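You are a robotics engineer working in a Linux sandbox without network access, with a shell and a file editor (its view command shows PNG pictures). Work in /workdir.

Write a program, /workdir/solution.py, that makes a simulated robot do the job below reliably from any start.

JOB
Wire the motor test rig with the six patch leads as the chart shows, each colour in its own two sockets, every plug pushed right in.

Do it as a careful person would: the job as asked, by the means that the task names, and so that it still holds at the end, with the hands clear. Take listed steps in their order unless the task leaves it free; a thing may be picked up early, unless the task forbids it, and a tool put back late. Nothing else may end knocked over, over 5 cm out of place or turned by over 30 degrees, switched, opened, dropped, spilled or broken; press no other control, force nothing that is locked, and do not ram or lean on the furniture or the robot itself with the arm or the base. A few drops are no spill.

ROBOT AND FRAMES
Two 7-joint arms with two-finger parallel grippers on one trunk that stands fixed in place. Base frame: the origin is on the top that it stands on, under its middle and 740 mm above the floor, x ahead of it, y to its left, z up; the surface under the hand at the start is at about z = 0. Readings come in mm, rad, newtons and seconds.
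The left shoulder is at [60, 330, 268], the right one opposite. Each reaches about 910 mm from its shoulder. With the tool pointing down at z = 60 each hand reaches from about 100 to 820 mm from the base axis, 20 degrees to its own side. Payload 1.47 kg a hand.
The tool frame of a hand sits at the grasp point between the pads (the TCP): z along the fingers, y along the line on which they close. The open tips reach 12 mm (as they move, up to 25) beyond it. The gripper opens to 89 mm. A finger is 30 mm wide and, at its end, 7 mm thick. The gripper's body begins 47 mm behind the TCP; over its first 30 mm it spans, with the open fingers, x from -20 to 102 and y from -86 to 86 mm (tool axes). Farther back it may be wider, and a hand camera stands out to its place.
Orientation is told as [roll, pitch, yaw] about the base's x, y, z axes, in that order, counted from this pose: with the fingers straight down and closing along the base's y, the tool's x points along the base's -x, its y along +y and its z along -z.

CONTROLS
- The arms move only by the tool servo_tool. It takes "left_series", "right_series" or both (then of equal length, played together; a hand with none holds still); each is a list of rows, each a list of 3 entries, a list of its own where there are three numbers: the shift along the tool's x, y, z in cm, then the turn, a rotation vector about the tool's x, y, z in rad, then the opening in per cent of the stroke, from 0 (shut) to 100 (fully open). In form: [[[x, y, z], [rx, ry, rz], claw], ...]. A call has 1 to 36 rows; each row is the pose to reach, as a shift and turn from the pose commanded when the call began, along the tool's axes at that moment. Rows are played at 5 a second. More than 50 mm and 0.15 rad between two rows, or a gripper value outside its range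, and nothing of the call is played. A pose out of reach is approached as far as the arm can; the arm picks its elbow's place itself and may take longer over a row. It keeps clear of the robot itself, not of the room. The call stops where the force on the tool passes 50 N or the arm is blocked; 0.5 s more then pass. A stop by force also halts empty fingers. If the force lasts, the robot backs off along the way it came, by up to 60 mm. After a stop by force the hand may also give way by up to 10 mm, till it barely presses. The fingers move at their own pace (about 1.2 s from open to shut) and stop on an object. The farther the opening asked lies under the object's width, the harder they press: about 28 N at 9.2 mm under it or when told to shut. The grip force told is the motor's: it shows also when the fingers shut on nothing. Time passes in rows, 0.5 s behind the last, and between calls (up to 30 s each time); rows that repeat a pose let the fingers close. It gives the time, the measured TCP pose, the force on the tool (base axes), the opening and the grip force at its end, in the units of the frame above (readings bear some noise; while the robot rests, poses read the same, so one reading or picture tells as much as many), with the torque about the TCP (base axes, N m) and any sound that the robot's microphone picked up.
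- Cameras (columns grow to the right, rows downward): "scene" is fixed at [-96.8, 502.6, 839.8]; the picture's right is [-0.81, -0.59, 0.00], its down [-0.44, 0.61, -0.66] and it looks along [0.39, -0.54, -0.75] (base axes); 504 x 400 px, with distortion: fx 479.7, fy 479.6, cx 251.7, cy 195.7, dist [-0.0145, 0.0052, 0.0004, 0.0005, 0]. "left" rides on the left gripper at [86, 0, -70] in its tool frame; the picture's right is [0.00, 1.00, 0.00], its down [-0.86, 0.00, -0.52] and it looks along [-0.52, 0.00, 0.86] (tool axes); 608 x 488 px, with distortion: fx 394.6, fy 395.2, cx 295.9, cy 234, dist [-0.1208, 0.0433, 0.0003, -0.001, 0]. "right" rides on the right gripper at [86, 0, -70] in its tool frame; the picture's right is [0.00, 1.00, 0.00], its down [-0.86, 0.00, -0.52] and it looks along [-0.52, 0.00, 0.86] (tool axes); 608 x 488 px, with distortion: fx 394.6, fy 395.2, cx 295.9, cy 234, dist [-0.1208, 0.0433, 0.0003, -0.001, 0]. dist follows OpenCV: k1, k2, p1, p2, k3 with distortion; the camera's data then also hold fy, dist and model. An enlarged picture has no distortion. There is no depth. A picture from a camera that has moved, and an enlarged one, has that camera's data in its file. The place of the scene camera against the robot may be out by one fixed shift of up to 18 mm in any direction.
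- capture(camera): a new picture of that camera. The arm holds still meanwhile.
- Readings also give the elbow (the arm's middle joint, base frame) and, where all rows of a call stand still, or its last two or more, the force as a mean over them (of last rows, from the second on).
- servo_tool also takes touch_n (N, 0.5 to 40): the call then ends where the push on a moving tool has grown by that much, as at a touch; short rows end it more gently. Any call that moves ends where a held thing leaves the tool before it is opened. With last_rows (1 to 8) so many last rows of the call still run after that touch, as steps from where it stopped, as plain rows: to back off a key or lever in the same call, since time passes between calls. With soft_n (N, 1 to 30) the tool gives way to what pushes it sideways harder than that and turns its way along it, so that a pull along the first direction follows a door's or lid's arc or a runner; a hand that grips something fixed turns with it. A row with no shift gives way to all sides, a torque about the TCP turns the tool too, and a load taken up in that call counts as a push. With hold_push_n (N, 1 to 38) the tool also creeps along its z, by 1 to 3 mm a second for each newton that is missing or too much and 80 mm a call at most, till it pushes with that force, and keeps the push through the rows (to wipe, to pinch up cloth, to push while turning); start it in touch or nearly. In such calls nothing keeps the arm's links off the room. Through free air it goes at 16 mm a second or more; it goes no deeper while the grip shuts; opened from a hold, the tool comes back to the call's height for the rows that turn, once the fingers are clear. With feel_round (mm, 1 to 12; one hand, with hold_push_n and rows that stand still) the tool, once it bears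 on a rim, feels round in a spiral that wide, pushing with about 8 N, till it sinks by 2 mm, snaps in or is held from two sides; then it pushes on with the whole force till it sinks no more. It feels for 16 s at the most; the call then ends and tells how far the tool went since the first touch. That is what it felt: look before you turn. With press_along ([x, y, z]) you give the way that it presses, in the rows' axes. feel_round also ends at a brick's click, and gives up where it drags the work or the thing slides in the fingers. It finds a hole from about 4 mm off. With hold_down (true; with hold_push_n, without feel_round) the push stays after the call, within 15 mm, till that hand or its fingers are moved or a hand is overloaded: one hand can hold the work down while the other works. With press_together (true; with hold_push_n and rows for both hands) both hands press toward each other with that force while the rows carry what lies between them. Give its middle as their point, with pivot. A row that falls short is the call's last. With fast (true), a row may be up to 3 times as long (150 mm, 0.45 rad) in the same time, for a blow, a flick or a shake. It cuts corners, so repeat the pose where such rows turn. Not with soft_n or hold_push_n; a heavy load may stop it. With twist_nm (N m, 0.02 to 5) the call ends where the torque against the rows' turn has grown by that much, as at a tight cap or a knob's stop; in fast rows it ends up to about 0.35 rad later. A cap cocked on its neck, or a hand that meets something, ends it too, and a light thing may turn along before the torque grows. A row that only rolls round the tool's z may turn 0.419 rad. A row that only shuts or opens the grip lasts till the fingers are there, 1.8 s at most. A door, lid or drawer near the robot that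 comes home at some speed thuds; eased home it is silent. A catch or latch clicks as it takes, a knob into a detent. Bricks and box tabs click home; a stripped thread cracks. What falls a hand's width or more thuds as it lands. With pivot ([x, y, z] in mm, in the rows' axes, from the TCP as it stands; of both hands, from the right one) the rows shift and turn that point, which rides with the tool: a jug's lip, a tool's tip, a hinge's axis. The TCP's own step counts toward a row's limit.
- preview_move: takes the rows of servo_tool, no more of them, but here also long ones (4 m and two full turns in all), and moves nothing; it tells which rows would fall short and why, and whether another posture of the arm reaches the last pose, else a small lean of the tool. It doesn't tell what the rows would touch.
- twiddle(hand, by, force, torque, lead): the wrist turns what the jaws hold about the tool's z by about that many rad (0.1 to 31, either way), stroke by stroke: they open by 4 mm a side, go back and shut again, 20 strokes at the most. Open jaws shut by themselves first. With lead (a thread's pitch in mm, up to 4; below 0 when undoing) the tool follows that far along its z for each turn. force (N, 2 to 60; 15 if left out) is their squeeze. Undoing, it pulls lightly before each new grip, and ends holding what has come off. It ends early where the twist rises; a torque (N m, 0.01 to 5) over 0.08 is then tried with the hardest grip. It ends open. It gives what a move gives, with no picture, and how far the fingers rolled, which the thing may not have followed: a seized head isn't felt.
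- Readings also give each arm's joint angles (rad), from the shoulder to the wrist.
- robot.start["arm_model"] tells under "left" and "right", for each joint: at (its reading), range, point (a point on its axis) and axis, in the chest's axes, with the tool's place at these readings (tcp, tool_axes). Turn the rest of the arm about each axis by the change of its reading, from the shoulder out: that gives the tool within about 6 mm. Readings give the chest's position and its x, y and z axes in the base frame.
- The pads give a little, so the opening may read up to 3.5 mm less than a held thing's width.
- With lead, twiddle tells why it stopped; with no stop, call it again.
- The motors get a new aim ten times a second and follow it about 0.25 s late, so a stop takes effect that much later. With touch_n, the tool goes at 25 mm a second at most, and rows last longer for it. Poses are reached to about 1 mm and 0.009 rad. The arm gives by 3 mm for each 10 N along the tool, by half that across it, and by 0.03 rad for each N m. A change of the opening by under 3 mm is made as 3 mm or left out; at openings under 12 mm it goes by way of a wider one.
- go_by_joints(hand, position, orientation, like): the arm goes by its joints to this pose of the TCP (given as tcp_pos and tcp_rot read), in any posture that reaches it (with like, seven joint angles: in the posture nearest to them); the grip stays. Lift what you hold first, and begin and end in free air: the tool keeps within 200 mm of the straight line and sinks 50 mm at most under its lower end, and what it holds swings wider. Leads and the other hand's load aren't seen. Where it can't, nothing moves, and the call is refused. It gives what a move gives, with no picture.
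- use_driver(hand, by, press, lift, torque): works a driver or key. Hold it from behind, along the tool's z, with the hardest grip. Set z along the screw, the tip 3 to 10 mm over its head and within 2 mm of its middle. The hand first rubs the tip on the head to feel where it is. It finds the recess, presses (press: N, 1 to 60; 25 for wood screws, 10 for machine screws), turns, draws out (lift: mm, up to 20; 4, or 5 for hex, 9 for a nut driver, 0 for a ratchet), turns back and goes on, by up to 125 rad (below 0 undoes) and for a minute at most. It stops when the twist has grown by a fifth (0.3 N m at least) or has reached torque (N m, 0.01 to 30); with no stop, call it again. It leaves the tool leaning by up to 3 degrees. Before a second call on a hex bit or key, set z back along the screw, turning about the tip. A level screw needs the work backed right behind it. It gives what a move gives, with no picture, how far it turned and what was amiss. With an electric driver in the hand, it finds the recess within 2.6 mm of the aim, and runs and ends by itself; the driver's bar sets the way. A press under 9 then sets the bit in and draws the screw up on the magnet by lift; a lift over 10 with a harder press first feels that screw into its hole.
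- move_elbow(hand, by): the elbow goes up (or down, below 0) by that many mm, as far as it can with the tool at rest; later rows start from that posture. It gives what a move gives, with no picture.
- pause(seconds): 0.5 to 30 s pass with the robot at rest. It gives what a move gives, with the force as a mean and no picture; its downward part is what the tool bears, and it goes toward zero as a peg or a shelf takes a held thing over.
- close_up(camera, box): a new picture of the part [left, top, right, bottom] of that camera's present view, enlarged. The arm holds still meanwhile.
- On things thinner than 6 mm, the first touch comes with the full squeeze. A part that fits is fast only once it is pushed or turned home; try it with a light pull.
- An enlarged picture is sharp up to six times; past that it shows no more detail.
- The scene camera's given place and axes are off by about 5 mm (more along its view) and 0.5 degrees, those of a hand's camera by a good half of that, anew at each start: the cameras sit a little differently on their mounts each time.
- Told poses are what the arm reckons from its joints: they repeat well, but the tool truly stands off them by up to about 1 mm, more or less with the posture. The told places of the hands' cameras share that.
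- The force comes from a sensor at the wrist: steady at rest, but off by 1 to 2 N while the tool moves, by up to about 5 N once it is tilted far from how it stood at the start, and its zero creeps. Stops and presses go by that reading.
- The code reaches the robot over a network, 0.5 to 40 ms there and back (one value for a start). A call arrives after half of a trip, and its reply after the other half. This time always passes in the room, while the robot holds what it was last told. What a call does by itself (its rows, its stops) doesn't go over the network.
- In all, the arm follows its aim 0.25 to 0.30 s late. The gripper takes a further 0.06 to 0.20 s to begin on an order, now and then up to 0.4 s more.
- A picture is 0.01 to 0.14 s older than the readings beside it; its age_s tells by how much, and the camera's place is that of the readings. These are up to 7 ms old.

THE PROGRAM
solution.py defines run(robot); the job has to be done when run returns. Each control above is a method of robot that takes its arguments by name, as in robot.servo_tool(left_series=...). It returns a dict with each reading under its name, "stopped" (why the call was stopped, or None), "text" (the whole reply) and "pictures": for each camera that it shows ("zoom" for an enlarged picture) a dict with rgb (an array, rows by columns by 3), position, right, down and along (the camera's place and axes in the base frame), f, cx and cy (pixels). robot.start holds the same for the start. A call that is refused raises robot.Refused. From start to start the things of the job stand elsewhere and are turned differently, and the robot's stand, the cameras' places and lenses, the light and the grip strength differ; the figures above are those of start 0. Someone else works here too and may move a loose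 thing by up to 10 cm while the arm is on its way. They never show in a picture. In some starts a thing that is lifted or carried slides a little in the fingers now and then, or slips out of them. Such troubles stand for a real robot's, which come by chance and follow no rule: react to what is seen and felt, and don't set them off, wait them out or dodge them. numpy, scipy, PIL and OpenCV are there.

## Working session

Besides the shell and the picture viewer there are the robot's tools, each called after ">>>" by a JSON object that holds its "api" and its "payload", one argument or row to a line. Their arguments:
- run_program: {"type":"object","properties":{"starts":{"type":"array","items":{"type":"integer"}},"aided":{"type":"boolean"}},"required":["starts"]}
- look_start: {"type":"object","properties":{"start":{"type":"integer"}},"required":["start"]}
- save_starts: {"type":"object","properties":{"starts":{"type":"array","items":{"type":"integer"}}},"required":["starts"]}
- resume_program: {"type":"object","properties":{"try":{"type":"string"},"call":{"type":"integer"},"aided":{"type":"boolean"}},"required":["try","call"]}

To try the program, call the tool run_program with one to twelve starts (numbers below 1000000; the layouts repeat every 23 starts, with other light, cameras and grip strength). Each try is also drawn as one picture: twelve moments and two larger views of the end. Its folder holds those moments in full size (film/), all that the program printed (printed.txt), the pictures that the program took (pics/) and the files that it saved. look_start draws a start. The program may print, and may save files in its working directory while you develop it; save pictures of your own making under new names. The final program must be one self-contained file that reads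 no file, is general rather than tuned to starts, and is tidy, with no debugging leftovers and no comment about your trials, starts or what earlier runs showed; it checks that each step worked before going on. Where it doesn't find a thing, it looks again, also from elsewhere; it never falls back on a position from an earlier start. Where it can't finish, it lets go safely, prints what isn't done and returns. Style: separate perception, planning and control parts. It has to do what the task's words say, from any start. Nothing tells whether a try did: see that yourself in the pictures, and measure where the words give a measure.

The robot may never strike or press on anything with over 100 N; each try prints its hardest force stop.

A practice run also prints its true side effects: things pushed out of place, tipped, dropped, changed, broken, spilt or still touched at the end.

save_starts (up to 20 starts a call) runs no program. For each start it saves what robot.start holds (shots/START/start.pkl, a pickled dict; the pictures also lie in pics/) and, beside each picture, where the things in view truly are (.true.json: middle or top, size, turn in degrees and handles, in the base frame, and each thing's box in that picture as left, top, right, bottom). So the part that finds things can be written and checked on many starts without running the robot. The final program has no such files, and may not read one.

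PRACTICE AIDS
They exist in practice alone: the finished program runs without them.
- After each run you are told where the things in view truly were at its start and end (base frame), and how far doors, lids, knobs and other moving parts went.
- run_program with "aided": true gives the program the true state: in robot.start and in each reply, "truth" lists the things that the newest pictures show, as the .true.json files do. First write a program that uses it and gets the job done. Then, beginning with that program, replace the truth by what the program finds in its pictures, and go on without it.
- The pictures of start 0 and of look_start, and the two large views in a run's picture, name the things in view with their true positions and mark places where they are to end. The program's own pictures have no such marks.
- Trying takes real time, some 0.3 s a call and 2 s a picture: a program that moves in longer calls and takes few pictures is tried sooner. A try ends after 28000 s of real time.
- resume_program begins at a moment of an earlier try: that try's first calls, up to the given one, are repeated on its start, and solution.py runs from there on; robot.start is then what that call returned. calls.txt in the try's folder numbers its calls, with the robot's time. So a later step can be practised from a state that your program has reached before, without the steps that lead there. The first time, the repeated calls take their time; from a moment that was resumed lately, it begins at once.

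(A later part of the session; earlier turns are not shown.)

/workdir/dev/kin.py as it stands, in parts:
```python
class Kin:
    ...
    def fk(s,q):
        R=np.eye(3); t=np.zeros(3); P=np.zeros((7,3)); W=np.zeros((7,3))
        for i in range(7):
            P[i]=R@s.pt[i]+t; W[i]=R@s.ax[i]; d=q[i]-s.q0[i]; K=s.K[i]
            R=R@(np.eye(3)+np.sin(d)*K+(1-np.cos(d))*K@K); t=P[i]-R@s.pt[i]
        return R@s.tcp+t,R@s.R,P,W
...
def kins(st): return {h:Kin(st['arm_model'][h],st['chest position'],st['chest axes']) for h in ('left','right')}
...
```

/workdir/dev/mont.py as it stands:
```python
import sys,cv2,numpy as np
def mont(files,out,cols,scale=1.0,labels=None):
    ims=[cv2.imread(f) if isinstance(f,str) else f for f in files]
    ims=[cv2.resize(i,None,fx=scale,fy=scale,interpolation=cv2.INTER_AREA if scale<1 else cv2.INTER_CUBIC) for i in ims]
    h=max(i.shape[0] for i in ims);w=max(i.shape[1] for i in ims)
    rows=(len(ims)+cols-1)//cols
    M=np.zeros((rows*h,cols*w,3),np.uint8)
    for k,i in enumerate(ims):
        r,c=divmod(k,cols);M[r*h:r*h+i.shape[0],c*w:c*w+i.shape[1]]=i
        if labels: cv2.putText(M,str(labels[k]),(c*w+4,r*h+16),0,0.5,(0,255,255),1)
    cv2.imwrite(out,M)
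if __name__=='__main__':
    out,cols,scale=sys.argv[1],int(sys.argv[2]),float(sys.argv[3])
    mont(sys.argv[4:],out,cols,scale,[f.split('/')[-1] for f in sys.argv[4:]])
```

View /workdir/view/a.png

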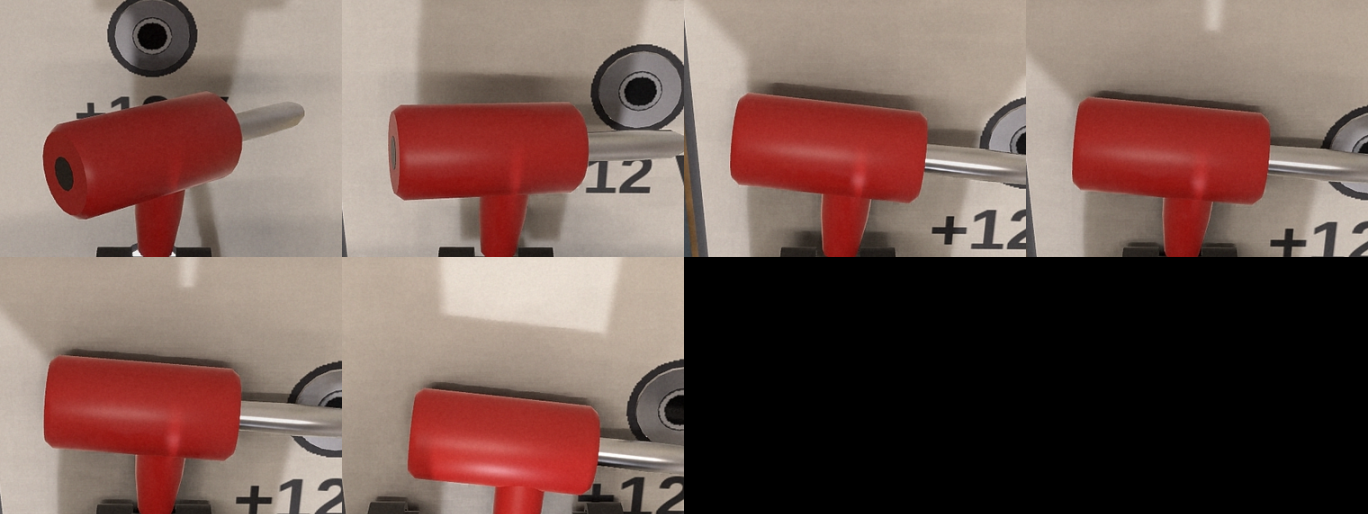

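```bash
cd /workdir; ls; ls src dev runs; cat src/a_head.py src/b_view.py
```

```text
dev
pics
runs
shots
solution.py
src
start0
view
dev:
base.py
dbg.py
e1.py
e2.py
e3.py
e4.py
e5.py
e6.py
e7.py
e8.py
e9.py
kin.py
mont.py
t.py
x.py

runs:
003_start0
004_start0
005_start0
006_start0
007_start0
008_start0
009_start0
010_start0
011_start0
012_start0

src:
a_head.py
b_view.py
d_plug.py
import itertools

import cv2
import numpy as np
from scipy import ndimage
from scipy.optimize import least_squares
from scipy.spatial import cKDTree
from scipy.spatial.transform import Rotation

# ======================================================================
# Geometry helpers
# ======================================================================

UP = np.array([0.0, 0.0, 1.0])
TOOL_DOWN = np.diag([-1.0, 1.0, -1.0])


def unit(v):
    v = np.asarray(v, float)
    return v / (np.linalg.norm(v, axis=-1, keepdims=True) + 1e-12)


def turn(rotvec):
    return Rotation.from_rotvec(rotvec).as_matrix()


def turn_between(a, b):
    """Rotation vector, in the axes of frame a, that takes frame a to frame b."""
    return Rotation.from_matrix(a.T @ b).as_rotvec()


def tool_frame(yaw, pitch=0.0, roll=0.0):
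    return Rotation.from_euler("xyz", [roll, pitch, yaw]).as_matrix() @ TOOL_DOWN


def tool_angles(frame):
    return Rotation.from_matrix(frame @ TOOL_DOWN).as_euler("xyz")


def heading(v):
    return float(np.arctan2(v[1], v[0]))


def level(angle):
    return np.array([np.cos(angle), np.sin(angle), 0.0])


def wrap(angle):
    return (angle + np.pi) % (2 * np.pi) - np.pi


def lifted(xy, z):
    xy = np.asarray(xy, float)[..., :2]
    return np.concatenate([xy, np.broadcast_to(np.asarray(z, float)[..., None], xy.shape[:-1] + (1,))], -1)


def sample(image, uv):
    """Bilinear values of an image at pixel places of any shape."""
    flat = np.asarray(uv, np.float32).reshape(-1, 2)
    width = 1024
    padded = np.zeros((-(-len(flat) // width) * width, 2), np.float32)
    padded[:len(flat)] = flat
    out = cv2.remap(image, padded.reshape(-1, width, 2), None, cv2.INTER_LINEAR, borderMode=cv2.BORDER_REPLICATE)
    return out.reshape((-1,) + image.shape[2:])[:len(flat)].reshape(np.shape(uv)[:-1] + image.shape[2:])


# ======================================================================
# Perception: pictures
# ======================================================================

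class View:
    """A picture with its camera; `mount` is the camera's measured shift and turn in its own axes."""

    def __init__(self, picture, mount=None):
        self.picture = picture
        self.rgb = picture["rgb"]
        self.size = np.array(self.rgb.shape[1::-1])
        self.focal = np.array([picture["f"], picture.get("fy", picture["f"])])
        self.centre = np.array([picture["cx"], picture["cy"]])
        self.dist = picture.get("dist")
        axes = np.column_stack([picture["right"], picture["down"], picture["along"]])
        mount = np.zeros(6) if mount is None else mount
        self.position = np.asarray(picture["position"], float) + axes @ mount[:3]
        self.axes = Rotation.from_matrix(axes).as_matrix() @ turn(mount[3:])

    def _distort(self, xy):
        if self.dist is None:
            return xy
        k1, k2, p1, p2, k3 = self.dist
        x, y = xy[..., 0], xy[..., 1]
        r2 = np.minimum(x * x + y * y, 2.0)
        gain = 1 + r2 * (k1 + r2 * (k2 + r2 * k3))
        return np.stack([x * gain + 2 * p1 * x * y + p2 * (r2 + 2 * x * x),
                         y * gain + p1 * (r2 + 2 * y * y) + 2 * p2 * x * y], -1)

    def project(self, points):
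        local = (np.asarray(points, float) - self.position) @ self.axes
        return self._distort(local[..., :2] / np.maximum(local[..., 2:], 1.0)) * self.focal + self.centre

    def rays(self, uv):
        seen = (np.asarray(uv, float) - self.centre) / self.focal
        xy = seen.copy()
        for _ in range(0 if self.dist is None else 8):
            xy += seen - self._distort(xy)
        return unit(lifted(xy, 1.0) @ self.axes.T)

    def on_plane(self, uv, z):
        rays = self.rays(uv)
        return self.position + rays * ((z - self.position[2]) / rays[..., 2])[..., None]

    def contains(self, uv, margin=0.0):
        return np.all((uv >= margin) & (uv <= self.size - 1 - margin), -1)

    def px_per_mm(self, point):
        return self.focal[0] / ((np.asarray(point) - self.position) @ self.axes[:, 2])
```

```bash
cd /workdir; cat src/d_plug.py dev/base.py dev/kin.py dev/x.py
```

```text
# ======================================================================
# Perception: the pose of a plug, from its outline
# ======================================================================
# A plug's frame sits where the boot meets the axis: x along the boot, z along the pin.

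BODY_RADIUS, BODY_TOP, BODY_FOOT = 6.0, -15.0, 9.0
PIN_RADIUS, PIN_TIP = 1.85, 25.0
BOOT_END = 16.0
CABLE_RADIUS = 1.6
BODY, BOOT, PIN, DOT = range(4)


class Plug:
    def __init__(self, origin, frame, score=0.0):
        self.origin, self.frame, self.score = np.asarray(origin, float), frame, score
        self.boot, self.pin = frame[:, 0], frame[:, 2]
        self.tip = self.origin + PIN_TIP * self.pin
        self.boot_end = self.origin + BOOT_END * self.boot
        self.top = self.origin + BODY_TOP * self.pin
        self.middle = self.origin + (BODY_TOP + BODY_FOOT) / 2 * self.pin
        self.tilt = float(np.arccos(np.clip(-self.pin[2], -1, 1)))


def _passes_cylinder(points, rays, axis, radius, low, high):
    """Whether the lines through the points cut a finite cylinder round a frame axis."""
    across = [i for i in range(3) if i != axis]
    p, d = points[..., across], rays[..., across]
    dd = (d * d).sum(-1) + 1e-9
    middle = -(p * d).sum(-1) / dd
    room = middle ** 2 - ((p * p).sum(-1) - radius ** 2) / dd
    centre = points[..., axis] + middle * rays[..., axis]
    reach = np.sqrt(np.maximum(room, 0)) * np.abs(rays[..., axis])
    return (room > 0) & (centre + reach > low) & (centre - reach < high)


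def plug_outline(eyes, step):
    """Outline points, their outward normals, lengths and parts, for camera places in the plug's frame."""
    eyes = eyes[:, None, :]
    pieces = []

    def sides(part, axis, low, high, radii):
        along = np.linspace(low, high, max(2, int((high - low) / step) + 1))
        direction = np.eye(3)[axis]
        spine = along[:, None] * direction
        normal = np.cross(direction, unit(spine - eyes))
        length = np.linalg.norm(normal, axis=-1) * (high - low) / len(along)
        radius = np.linspace(*radii, len(along))[:, None]
        for sign in (1, -1):
            pieces.append((spine + sign * radius * unit(normal), sign * unit(normal), length, part))

    def rim(part, z, outward, radius, bevel, whole):
        angles = np.linspace(0, 2 * np.pi, max(8, int(2 * np.pi * radius / step)), endpoint=False)
        radial = np.stack([np.cos(angles), np.sin(angles), 0 * angles], -1)
        spine = (radius - bevel) * radial + (z - outward * bevel) * UP
        sight = unit(spine - eyes)
        normal = np.cross(np.cross(UP, radial), sight)
        length = np.linalg.norm(normal, axis=-1) * 2 * np.pi * radius / len(angles)
        normal = unit(normal) * np.sign((normal * (radial + 1e-3 * outward * UP)).sum(-1))[..., None]
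        facing = sight[..., 2] * outward < -0.25
        shown = facing if whole else normal[..., 2] * outward > 0
        pieces.append((spine + 0.85 * bevel * normal, normal, length * shown, part))

    sides(BODY, 2, BODY_TOP + 1.5, BODY_FOOT - 1.5, (BODY_RADIUS, BODY_RADIUS))
    rim(BODY, BODY_TOP, -1, BODY_RADIUS, 1.0, False)
    rim(BODY, BODY_FOOT, 1, BODY_RADIUS, 1.0, False)
    sides(BOOT, 0, 7.0, BOOT_END - 0.5, (3.1, 2.35))
    sides(PIN, 2, BODY_FOOT + 1.0, PIN_TIP - 2.5, (PIN_RADIUS, PIN_RADIUS))
    rim(PIN, PIN_TIP, 1, 1.6, 1.0, False)
    rim(DOT, BODY_TOP, -1, 2.0, 0.0, True)

    points, normals, lengths = (np.concatenate([p[i] for p in pieces], 1) for i in range(3))
    parts = np.concatenate([np.full(p[0].shape[1], p[3]) for p in pieces])
    rays = unit(points - eyes)
    on_body = _passes_cylinder(points, rays, 2, BODY_RADIUS, BODY_TOP, BODY_FOOT)
    on_boot = _passes_cylinder(points, rays, 0, 3.2, 4.0, BOOT_END)
    hidden = np.select([parts == BODY, parts == BOOT, parts == PIN],
                       [on_boot, on_body, on_body & (rays[..., 2] > 0)], False)
    return points, normals, lengths * ~hidden, parts


def edge_channels(rgb):
    """Log brightness and two log colour ratios: steps in them don't depend on the light."""
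    log = np.log(rgb.astype(np.float32) + 12.0)
    r, g, b = log[..., 0], log[..., 1], log[..., 2]
    return np.dstack([(r + g + b) / 3, 2.0 * (r - g), 1.5 * ((r + g) / 2 - b)])


class PlugFitter:
    """Lays the plug's outline over one or more views."""

    DIRECTIONS = 8

    def __init__(self, views, near):
        self.views = views
        self.scales = [v.px_per_mm(near) for v in views]
        self.channels = [cv2.GaussianBlur(edge_channels(v.rgb), (0, 0), max(0.7, 0.08 * s))
                         for v, s in zip(views, self.scales)]
        self._edge_maps = {}

    def edge_map(self, i, slack):
        """Edge strength for each direction, spread over `slack` mm, and the map's scale."""
        if (i, slack) not in self._edge_maps:
            shrink = min(1.0, 4.0 / self.scales[i])
            small = cv2.resize(self.channels[i], None, fx=shrink, fy=shrink, interpolation=cv2.INTER_AREA)
            du, dv = cv2.Scharr(small, -1, 1, 0) / 16, cv2.Scharr(small, -1, 0, 1) / 16
            uu, vv, uv = (du * du).sum(-1), (dv * dv).sum(-1), (du * dv).sum(-1)
            angle = 0.5 * np.arctan2(2 * uv, uu - vv)
            strength = np.sqrt(uu + vv)
            strength = strength ** 2 / (strength ** 2 + 0.12 ** 2)
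            radius = slack * self.scales[i] * shrink
            disc = cv2.getStructuringElement(cv2.MORPH_ELLIPSE, (2 * int(radius * 0.7) + 1,) * 2)
            maps = [cv2.GaussianBlur(cv2.dilate((strength * np.cos(angle - a) ** 12).astype(np.float32), disc),
                                     (0, 0), 0.5 * radius)
                    for a in np.arange(self.DIRECTIONS) * np.pi / self.DIRECTIONS]
            self._edge_maps[i, slack] = np.array(maps), shrink
        return self._edge_maps[i, slack]

    def outline(self, view, origins, frames, step):
        eyes = np.einsum("nji,nj->ni", frames, view.position - origins)
        points, normals, lengths, parts = plug_outline(eyes, step)
        points = points @ frames.transpose(0, 2, 1) + origins[:, None]
        uv = view.project(points)
        outward = view.project(points + 0.1 * normals @ frames.transpose(0, 2, 1)) - uv
        return points, uv, unit(outward), lengths, parts

    def rough_scores(self, origins, frames, slack):
        """Mean edge strength along the outline for many poses."""
        total = np.zeros(len(origins))
        for i, view in enumerate(self.views):
            maps, shrink = self.edge_map(i, slack)
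            for a in range(0, len(origins), 2000):
                _, uv, normal, lengths, _ = self.outline(view, origins[a:a + 2000], frames[a:a + 2000], 3.5)
                k = np.round(np.arctan2(normal[..., 1], normal[..., 0]) * self.DIRECTIONS / np.pi).astype(int)
                u = np.clip((uv[..., 0] + 0.5) * shrink, 0, maps.shape[2] - 1).astype(int)
                v = np.clip((uv[..., 1] + 0.5) * shrink, 0, maps.shape[1] - 1).astype(int)
                found = maps[k % self.DIRECTIONS, v, u] * view.contains(uv)
                total[a:a + 2000] += (found * lengths).sum(1) / (lengths.sum(1) + 20)
        return total / len(self.views)

    def nearest_edges(self, i, uv, normal, reach):
        """For each outline point, the offset in mm of the best edge across it, and its strength."""
        offsets = np.linspace(-reach, reach, 25)
        scale = self.scales[i]
        places = uv[:, None] + offsets[:, None] * scale * normal[:, None]
        half = max(1.0, 0.15 * scale) * normal[:, None]
        step = np.linalg.norm(sample(self.channels[i], places + half) - sample(self.channels[i], places - half), axis=-1)
        merit = np.sqrt(step) * (1 - 0.35 * (offsets / reach) ** 2)
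        merit[:, 1:-1] *= (step[:, 1:-1] >= step[:, :-2]) & (step[:, 1:-1] >= step[:, 2:])
        best = merit[:, 1:-1].argmax(1) + 1
        rows = np.arange(len(uv))
        strength = step[rows, best] * (merit[rows, best] > 0)
        return offsets[best], strength ** 2 / (strength ** 2 + 0.07 ** 2)

    def refine(self, origin, frame, reaches=(2.5, 2.5, 2.0, 2.0, 1.6, 1.6, 1.2, 0.9, 0.7, 0.5, 0.5), prior=None):
        """Gauss-Newton steps toward the edges. `prior` maps a pose to extra residuals."""
        for reach in reaches:
            rows, gaps = [], []
            for i, view in enumerate(self.views):
                points, uv, normal, lengths, parts = (a[0] if a.ndim > 1 else a for a in
                                                      self.outline(view, origin[None], frame[None], 1.0))
                offset, strength = self.nearest_edges(i, uv, normal, reach)
                weight = lengths * strength * view.contains(uv, 2) / (1 + (offset / (0.45 * reach)) ** 2)
                shift = np.stack([((view.project(points + 0.1 * e) - uv) * normal).sum(-1) for e in np.eye(3)], -1)
                shift /= 0.1 * self.scales[i]
                root = np.sqrt(weight)
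                rows.append(np.hstack([shift, np.cross(points - origin, shift) / 15]) * root[:, None])
                gaps.append(offset * root)
            if prior is not None:
                now = prior(origin, frame)
                moved = [prior(origin + e[:3], turn(e[3:] / 15) @ frame) for e in 0.1 * np.eye(6)]
                rows.append((np.array(moved) - now).T / 0.1)
                gaps.append(-now)
            jacobian, gap = np.vstack(rows), np.concatenate(gaps)
            change = np.linalg.solve(jacobian.T @ jacobian + 0.03 * np.eye(6), jacobian.T @ gap)
            origin, frame = origin + change[:3], turn(change[3:] / 15) @ frame
        return Plug(origin, frame, self.score(origin, frame))

    def score(self, origin, frame):
        """Share of the outline that lies on an edge."""
        shares = []
        for i, view in enumerate(self.views):
            _, uv, normal, lengths, _ = self.outline(view, origin[None], frame[None], 1.0)
            tolerance = max(0.3, 1.0 / self.scales[i])
            offset, strength = self.nearest_edges(i, uv[0], normal[0], 3 * tolerance)
            good = strength * np.exp(-0.5 * (offset / tolerance) ** 2) * view.contains(uv[0], 2)
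            shares.append((good * lengths[0]).sum() / (lengths[0].sum() + 10))
        return float(np.mean(shares))

    def best_of(self, origins, frames, slack, tries, prior=None):
        """Refines the best few, mutually different, of many poses and returns the winner."""
        scores = self.rough_scores(origins, frames, slack)
        marks = np.hstack([origins + PIN_TIP * frames[:, :, 2], origins + BOOT_END * frames[:, :, 0]])
        plugs = []
        for _ in range(tries):
            k = scores.argmax()
            plugs.append(self.refine(origins[k], frames[k], prior=prior))
            scores[np.linalg.norm(marks - marks[k], axis=1) < 7.0] = -1
        best = max(plugs, key=lambda p: p.score)
        return max(best, self.refine(best.origin, best.frame, prior=prior), key=lambda p: p.score)


def fit_held_plug(views, tcp, tool):
    """The plug that hangs by its cable at the camera's side of the fingers."""
    fitter = PlugFitter(views, tcp + tool @ [34, 0, 25])
    grid = np.array(list(itertools.product(np.radians(np.arange(-180, 180, 8)), np.radians(np.arange(-20, 30, 8)),
                                           np.radians(np.arange(-16, 17, 8)), np.arange(14.0, 27.0, 1.5))))
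    frames = tool @ Rotation.from_euler("xyz", np.c_[grid[:, 0], -grid[:, 1], grid[:, 2]]).as_matrix() @ turn(np.pi * UP)
    ends = tcp + np.c_[grid[:, 3], np.zeros(len(grid)), np.full(len(grid), 21.0)] @ tool.T

    def at_fingertips(origin, frame):
        end = (origin + BOOT_END * frame[:, 0] - tcp) @ tool
        return np.array([0.05 * end[1], 0.08 * (end[2] - 21.0)])

    return fitter.best_of(ends - BOOT_END * frames[:, :, 0], frames, 1.0, 12, at_fingertips)

import numpy as np, cv2, pickle, time
from scipy.spatial.transform import Rotation as Rot
R0 = np.diag([-1.0, 1.0, -1.0])
def rpy2R(r): return Rot.from_euler('xyz', r).as_matrix() @ R0
def R2rpy(R): return Rot.from_matrix(R @ R0).as_euler('xyz')
def unit(v):
    v=np.asarray(v,float); return v/(np.linalg.norm(v,axis=-1,keepdims=True)+1e-12)
class Bot:
    def __init__(s, robot):
        s.r=robot; s.last=robot.start; s.claw={h:100.0 for h in('left','right')}; s.log=[]
        for h in s.claw:
            if s.last[h+'_opening']<85: s.claw[h]=0.0
    def upd(s,o):
        s.last={**s.last,**o}; return o
    def pose(s,h): return np.array(s.last[h+'_tcp_pos']), rpy2R(s.last[h+'_tcp_rot'])
    def rows(s,h,p,R,claw,step=40,ang=0.13):
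        p0,Rr=s.pose(h)
        d=Rr.T@(np.array(p,float)-p0); w=Rot.from_matrix(Rr.T@R).as_rotvec()
        n=int(max(1,np.ceil(np.linalg.norm(d)/step),np.ceil(np.linalg.norm(w)/ang)))
        return [[list(d*k/n/10),list(w*k/n),claw] for k in range(1,n+1)]
    def move(s,h,p,R=None,claw=None,step=40,ang=0.13,**kw):
        if claw is not None: s.claw[h]=claw
        if R is None: R=s.pose(h)[1]
        while True:
            rows=s.rows(h,p,R,s.claw[h],step,ang)
            o=s.upd(s.r.servo_tool(**{h+'_series':rows[:36]},**kw))
            if len(rows)<=36 or o['stopped']: break
        if o['stopped']: print('stopped',o['stopped'])
        return o
    def grip(s,h,claw):
        s.claw[h]=claw
        return s.upd(s.r.servo_tool(**{h+'_series':[[[0,0,0],[0,0,0],claw]]}))
    def cap(s,c):
        o=s.upd(s.r.capture(camera=c)); s.log.append(o); return o['pictures'][c]
    def zoom(s,c,box):
        o=s.upd(s.r.close_up(camera=c,box=[int(b) for b in box])); s.log.append(o); return o['pictures']['zoom']
    def save(s,name='log.pkl'): pickle.dump(s.log,open(name,'wb'))
def project(pic,P):
    P=np.atleast_2d(P)-pic['position']
    z=P@pic['along']; x=P@pic['right']/z; y=P@pic['down']/z
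    if 'dist' in pic:
        k1,k2,p1,p2,k3=pic['dist']; r2=x*x+y*y; g=1+k1*r2+k2*r2*r2
        x,y=x*g+2*p1*x*y+p2*(r2+2*x*x), y*g+p1*(r2+2*y*y)+2*p2*x*y
    return np.c_[pic['f']*x+pic['cx'],pic.get('fy',pic['f'])*y+pic['cy']]
def around(pic,P,r):
    u,v=project(pic,P)[0]; return [u-r,v-r*0.8,u+r,v+r*0.8]
CAM=np.array([86.0,0,-70]); LOOK=unit([-0.517,0,0.856])
def view(target,dist,R):
    return np.array(target)-R@LOOK*dist-R@CAM
def tr(b,col):
    return [(t['centre'],t['yaw'],t['tilt']) for t in b.last.get('truth',[]) if t['name']==col+' banana plug']
def step(b,h,d,n=3,**kw):
    R=b.pose(h)[1]; v=list(R.T@np.array(d,float)/10)
    return b.upd(b.r.servo_tool(**{h+'_series':[[v,[0,0,0],b.claw[h]]]*n},**kw))
def snd(o): return [l for l in o['text'].split('\n') if l.split(':')[0] not in ('clock','chest position','chest axes') and not l.startswith(('left','right'))]
np.set_printoptions(precision=2,suppress=True,linewidth=200)
class Kin:
    def __init__(s,m,chest,axes):
        A=np.array(axes,float).T; c=np.array(chest,float)
        s.q0=np.array(m['at']); s.lim=np.array(m['range'])
        s.pt=np.array(m['point'])@A.T+c; s.ax=np.array([unit(a) for a in np.array(m['axis'])@A.T])
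        s.tcp=A@np.array(m['tcp'])+c; s.R=A@np.array(m['tool_axes']).T
        s.K=[np.cross(np.eye(3),a) for a in s.ax]
    def fk(s,q):
        R=np.eye(3); t=np.zeros(3); P=np.zeros((7,3)); W=np.zeros((7,3))
        for i in range(7):
            P[i]=R@s.pt[i]+t; W[i]=R@s.ax[i]; d=q[i]-s.q0[i]; K=s.K[i]
            R=R@(np.eye(3)+np.sin(d)*K+(1-np.cos(d))*K@K); t=P[i]-R@s.pt[i]
        return R@s.tcp+t,R@s.R,P,W
    def ik(s,p,R,q,it=60,margin=0.05):
        q=np.array(q,float)
        for _ in range(it):
            t,Rt,P,W=s.fk(q)
            e=np.r_[(p-t)/300,Rot.from_matrix(R@Rt.T).as_rotvec()]
            if np.linalg.norm(e)<1e-3: return q
            J=np.r_[np.cross(W,t-P).T/300,W.T]
            dq=J.T@np.linalg.solve(J@J.T+1e-3*np.eye(6),e)
            q=np.clip(q+dq*min(1,0.5/np.abs(dq).max()),s.lim[:,0]+margin,s.lim[:,1]-margin)
        return None
def kins(st): return {h:Kin(st['arm_model'][h],st['chest position'],st['chest axes']) for h in ('left','right')}
def frame(z,x):
    z=unit(z); x=unit(np.array(x)-z*(z@np.array(x))); return np.c_[x,np.cross(z,x),z]
cam=np.array([[0,1,0],[-.856,0,-.517],[-.517,0,.856]])
MOUNT=np.r_[cam@[0.26,1.31,-4.88],cam@[-.0017,-.0044,-.0044]]
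def look(b,name,col='red'):
    P,R=b.pose('left')
    z=b.zoom('left',[296-125,70,296+125,270]); b.log[-1]['pose']=(P,R)
    p=fit_held_plug([View(z,MOUNT)],P,R)
    roll=np.degrees(np.arctan2(p.pin@unit(np.cross(UP,R[:,0])),-p.pin[2]))
    print(f"{name} t={b.last['clock']} tcp={P} sc={p.score:.2f} end={(p.boot_end-P)@R} roll={roll:.0f} sag={np.degrees(np.arcsin(p.boot[2])):.0f} tip={p.tip} F={b.last['left_ft_force']}",tr(b,col))
    return p
```

View /workdir/start0/pics/000_scene.png

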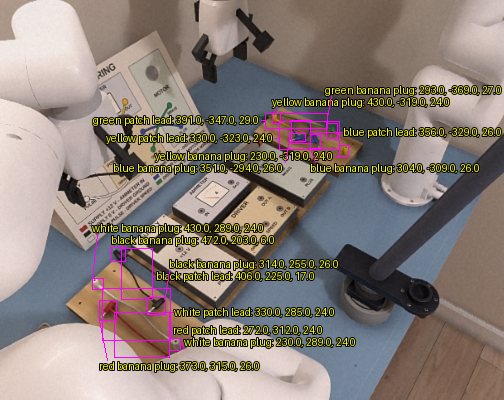

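```bash
cd /workdir
cat dev/e9.py dev/dbg.py; python3 -c "
import json
d=json.load(open('shots/0/pics/000_scene.true.json')) if __import__('os').path.exists('shots/0/pics/000_scene.true.json') else None
print(json.dumps(d)[:3000])"; ls shots/0 shots/0/pics runs/012_start0 runs/012_start0/pics; cat runs/011_start0/calls.txt | head -30
```

```text
def run(robot):
    b=Bot(robot); b.claw['left']=0
    R=rpy2R([0,0,np.pi]); S=np.array([352,139.2,42.])
    p=look(b,'start')
    for h in (6,1.5):
        P=b.pose('left')[0]; b.move('left',P+S+[0,0,h]-p.tip,R,step=8); p=look(b,f'h{h}')
    P=b.pose('left')[0]; b.move('left',P+S+[0,0,-1.5]-p.tip,R,step=8); 
    off=b.pose('left')[0]-(p.boot_end+b.pose('left')[0]-P)
    pin=p.pin.copy(); boot=p.boot.copy()
    p=look(b,'planted')
    for s,d in ((0.3,2.3),(0.55,2.8),(0.8,3.6),(1,5),(1,7),(1,9),(1,11),(1,13)):
        a=unit((1-s)*pin+s*np.array([0,0,-1.])); bt=unit(boot-a*(a@boot))
        end=S-[0,0,d]-25*a+16*bt
        o=b.move('left',end+off,R,step=3); p=look(b,f's{s} d{d}')
        if o['left_ft_force'][2]>5: break
    b.grip('left',25); p=look(b,'open')
    b.move('left',b.pose('left')[0]+[0,0,30],R); b.cap('left'); print(tr(b,'red'))
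    b.save()
import pickle,glob,time,sys,os
sys.path.insert(0,'/workdir/dev')
from mont import mont
for _f in sorted(glob.glob('/workdir/src/*.py')): exec(compile(open(_f).read(),_f,'exec'))
np.set_printoptions(precision=2,suppress=True,linewidth=200)
def draw_plug(view,plug,im=None,col=(0,255,0)):
    im=view.rgb[...,::-1].copy() if im is None else im
    _,uv,n,l,parts=PlugFitter.outline(None,view,plug.origin[None],plug.frame[None],1.0)
    for p,w in zip(uv[0],l[0]):
        if w>0: cv2.circle(im,(int(round(p[0])),int(round(p[1]))),1,col,-1)
    return im
{"time_s": 0.0, "things": [{"name": "red patch lead", "centre": [272.0, 312.0, 24.0], "corners": [[361.0, 310.0, 27.0], [361.0, 310.0, 27.0], [187.0, 308.0, 12.0], [187.0, 308.0, 12.0]], "top_z": 27.0, "box": [114, 312, 169, 357]}, {"name": "red banana plug", "centre": [373.0, 315.0, 26.0], "size": [20.0, 12.0, 40.0], "yaw": -178.0, "tilt": 76, "foot_top_z": [16.0, 37.0], "box": [99, 300, 116, 320]}, {"name": "black patch lead", "centre": [406.0, 225.0, 17.0], "corners": [[464.0, 193.0, 7.0], [326.0, 248.0, 26.0], [326.0, 248.0, 26.0], [461.0, 186.0, 6.0]], "top_z": 26.0, "box": [121, 248, 152, 299]}, {"name": "black banana plug", "centre": [314.0, 255.0, 26.0], "size": [20.0, 12.0, 40.0], "yaw": -5.0, "tilt": 90, "foot_top_z": [20.0, 32.0], "box": [147, 297, 165, 314]}, {"name": "black banana plug", "centre": [472.0, 203.0, 6.0], "size": [20.0, 12.0, 40.0], "yaw": -103.0, "tilt": 90, "foot_top_z": [0.0, 12.0], "box": [111, 246, 125, 261]}, {"name": "white patch lead", "centre": [330.0, 285.0, 24.0], "corners": [[418.0, 289.0, 29.0], [418.0, 289.0, 29.0], [242.0, 289.0, 29.0], [242.0, 289.0, 29.0]], "top_z": 29.0, "box": [102, 288, 170, 340]}, {"name": "white banana plug", "centre": [230.0, 289.0, 24.0], "size": [20.0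, 12.0, 40.0], "yaw": 0.0, "tilt": 0, "foot_top_z": [4.0, 44.0], "box": [169, 338, 180, 350]}, {"name": "white banana plug", "centre": [430.0, 289.0, 24.0], "size": [20.0, 12.0, 40.0], "yaw": 180.0, "tilt": 0, "foot_top_z": [4.0, 44.0], "box": [92, 278, 103, 289]}, {"name": "yellow patch lead", "centre": [330.0, -323.0, 24.0], "corners": [[418.0, -319.0, 29.0], [418.0, -319.0, 29.0], [242.0, -319.0, 29.0], [242.0, -319.0, 29.0]], "top_z": 29.0, "box": [279, 121, 339, 149]}, {"name": "yellow banana plug", "centre": [230.0, -319.0, 24.0], "size": [20.0, 12.0, 40.0], "yaw": 0.0, "tilt": 0, "foot_top_z": [4.0, 44.0], "box": [339, 145, 348, 156]}, {"name": "yellow banana plug", "centre": [430.0, -319.0, 24.0], "size": [20.0, 12.0, 40.0], "yaw": 180.0, "tilt": 0, "foot_top_z": [4.0, 44.0], "box": [272, 113, 280, 123]}, {"name": "blue patch lead", "centre": [356.0, -329.0, 26.0], "corners": [[388.0, -343.0, 27.0], [324.0, -296.0, 24.0], [315.0, -303.0, 26.0], [363.0, -359.0, 26.0]], "top_z": 27.0, "box": [291, 120, 310, 143]}, {"name": "blue banana plug", "centre": [304.0, -309.0, 26.0], "size": [20.0, 12.0, 40.0], "yaw": 50.0, "tilt": 83, "foot_top_z": [18.0, 34.0], "box": [310, 134, 320, 148]}, {"name": "blue banana plug", "centre": [351.0, -294.0, 26.0], "size": [20.0, 12.0, 40.0], "yaw": -32.0, "tilt": 90, "foot_top_z": [20.0, 32.0], "box": [289, 133, 305, 141]}, {"name": "green patch lead", "centre": [391.0, -347.0, 29.0], "corners": [[468.0, -327.0, 14.0], [465.0, -324.0, 16.0], [306.0, -371.0, 28.0], [306.0, -371.0, 28.0]], "top_z": 32.0, "box": [265, 113, 327, 128]}, {"name": "green banana plug", "centre": [293.0, -369.0, 27.0], "size": [20.0, 12.0, 40.0], "yaw": 13.0, "tilt": 76, "foot_top_z": [16.0, 37.0], "box": [326, 123, 337, 1
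runs/012_start0:
calls.txt
film
film.png
log.pkl
pics
printed.txt
solution.py

runs/012_start0/pics:
070_zoom.json
070_zoom.png
072_zoom.json
072_zoom.png
074_zoom.json
074_zoom.png
077_zoom.json
077_zoom.png
079_zoom.json
079_zoom.png
081_zoom.json
081_zoom.png
084_left.json
084_left.png

shots/0:
pics
start.pkl

shots/0/pics:
000_left.json
000_left.png
000_left.true.json
000_right.json
000_right.png
000_right.true.json
000_scene.json
000_scene.png
000_scene.true.json
1 3.2 s servo_tool
2 6.2 s servo_tool
3 7.2 s servo_tool
4 7.2 s capture
5 7.3 s close_up
6 9.0 s servo_tool
7 9.8 s servo_tool
8 11.2 s servo_tool
9 11.2 s capture
10 11.3 s close_up
11 12.3 s servo_tool
12 12.3 s capture
13 12.3 s close_up
14 14.2 s servo_tool
15 14.2 s close_up
16 21.0 s pause
17 21.0 s close_up
18 22.6 s servo_tool
19 22.7 s close_up
20 26.4 s pause
21 26.4 s close_up
22 28.0 s servo_tool
23 28.1 s close_up
24 31.8 s pause
25 31.9 s close_up
26 33.5 s servo_tool
27 33.5 s close_up
28 37.2 s pause
29 37.3 s close_up
30 38.9 s servo_tool
```

```bash
cd /workdir; cat dev/e4.py | head -40; cat > dev/t.py <<'E'
exec(open('/workdir/dev/dbg.py').read()); exec(open('/workdir/dev/base.py').read()); exec(open('/workdir/dev/kin.py').read())
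st=pickle.load(open('shots/0/start.pkl','rb')); K=kins(st)
for h in K:
    print(h); print(K[h].q0); print(K[h].lim); print(K[h].pt); print(K[h].ax); print(K[h].tcp)
    t,R,P,W=K[h].fk(np.zeros(7)); print(t,R,P,W)
E
python3 dev/t.py
```

```text
def tr(b,col):
    return [(t['centre'],t['yaw'],t['tilt']) for t in b.last['truth'] if t['name']==col+' banana plug']
def step(b,h,d,n=3,**kw):
    R=b.pose(h)[1]; v=list(R.T@np.array(d,float)/10)
    return b.upd(b.r.servo_tool(**{h+'_series':[[v,[0,0,0],b.claw[h]]]*n},**kw))
def run(robot):
    np.set_printoptions(precision=2,suppress=True,linewidth=200)
    b=Bot(robot)
    b.move('left',[430,289,120],R0,claw=30)
    b.move('left',[430,289,90],R0)
    o=b.move('left',[430,289,51],R0); print(o['left_tcp_pos'])
    o=b.grip('left',0); print(o['left_tcp_pos'],o['left_opening'],o['left_ft_force'])
    b.cap('left')
    for i in range(4):
        o=step(b,'left',[0,0,4]); print('pull',o['left_tcp_pos'],o['left_ft_force'])
    b.move('left',[420,289,120],R0)
    b.move('left',[330,200,130],R0)
    b.move('left',[252.6,137.8,110],R0)
    for dy in (0,1.5,3):
        b.move('left',[252.6,137.8+dy,100],R0)
        o=b.move('left',[252.6,137.8+dy,92],R0); p=b.cap('left'); b.zoom('left',around(p,[252.6,137.8,46],50)); print('dy',dy,tr(b,'white'))
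        for i in range(26):
            o=step(b,'left',[0,0,-1]); print(o['left_tcp_pos'],o['left_ft_force'],o['left_torque'],o['stopped'] or '', [l for l in o['text'].split('\n') if 'sound' in l or 'hear' in l])
            if o['left_ft_force'][2]>(28 if dy==0 else 12): break
        p=b.cap('left'); b.zoom('left',around(p,[252.6,137.8,46],50)); print(tr(b,'white'))
        for i in range(7 if dy==0 else 1):
            o=step(b,'left',[0,0,4 if dy==0 else 25]); print('pull',o['left_tcp_pos'],o['left_ft_force'])
    b.save()
left
[ 1.43 -0.69 -0.86  2.23 -0.51  1.42 -2.36]
[[-3.05  3.05]
 [-2.02  2.06]
 [-3.05  3.05]
 [-0.05  3.16]
 [-3.05  3.05]
 [-1.66  3.11]
 [-3.05  3.05]]
[[ 59.97 329.99 267.9 ]
 [ 59.97 329.99 267.9 ]
 [ 33.7  514.09 494.3 ]
 [ 76.9  493.58 516.1 ]
 [351.66 275.53 532.7 ]
 [351.66 275.53 532.7 ]
 [405.84 222.22 435.7 ]]
[[ 0.    0.   -1.  ]
 [ 0.99  0.14  0.  ]
 [ 0.09 -0.63 -0.77]
 [ 0.56  0.67 -0.48]
 [-0.7   0.69  0.15]
 [ 0.7   0.71  0.  ]
 [-0.   -0.    1.  ]]
[405.84 222.42 285.9 ]
[ -41.1   329.98 1150.25] [[-1. -0.  0.]
 [ 0. -1. -0.]
 [ 0. -0.  1.]] [[  59.97  329.99  267.9 ]
 [  59.97  329.99  267.9 ]
 [  59.96  329.95  560.89]
 [ 112.52  329.95  560.98]
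 [  35.05  329.98  903.49]
 [  35.05  329.98  903.49]
 [ -41.01  329.98 1000.45]] [[ 0.  0. -1.]
 [ 0.  1.  0.]
 [ 0. -0. -1.]
 [ 0.  1.  0.]
 [ 0.  0. -1.]
 [ 0.  1.  0.]
 [-0.  0. -1.]]
right
[ 1.47 -0.3  -0.9   2.06 -0.25  1.29 -2.47]
[[-3.05  3.05]
 [-2.02  2.06]
 [-3.05  3.05]
 [-0.05  3.16]
 [-3.05  3.05]
 [-1.66  3.11]
 [-3.05  3.05]]
[[  59.83 -330.01  267.9 ]
 [  59.83 -330.01  267.9 ]
 [  51.22 -417.51  547.4 ]
 [  95.12 -390.42  557.3 ]
 [ 381.16 -188.08  534.  ]
 [ 381.16 -188.08  534.  ]
 [ 440.67 -140.89  437.  ]]
[[ 0.    0.    1.  ]
 [-1.    0.1   0.  ]
 [-0.03 -0.3   0.95]
 [-0.55  0.8   0.23]
 [ 0.75  0.6  -0.28]
 [-0.62  0.78 -0.  ]
 [-0.   -0.   -1.  ]]
[ 440.67 -140.89  287.2 ]
[ -40.94 -329.99 1150.25] [[-1. -0.  0.]
 [ 0. -1.  0.]
 [ 0.  0.  1.]] [[  59.83 -330.01  267.9 ]
 [  59.83 -330.01  267.9 ]
 [  59.88 -330.01  560.9 ]
 [ 112.41 -330.05  560.96]
 [  34.96 -330.04  903.46]
 [  34.96 -330.04  903.46]
 [ -41.   -329.96 1000.45]] [[0. 0. 1.]
 [0. 1. 0.]
 [0. 0. 1.]
 [0. 1. 0.]
 [0. 0. 1.]
 [0. 1. 0.]
 [0. 0. 1.]]
```

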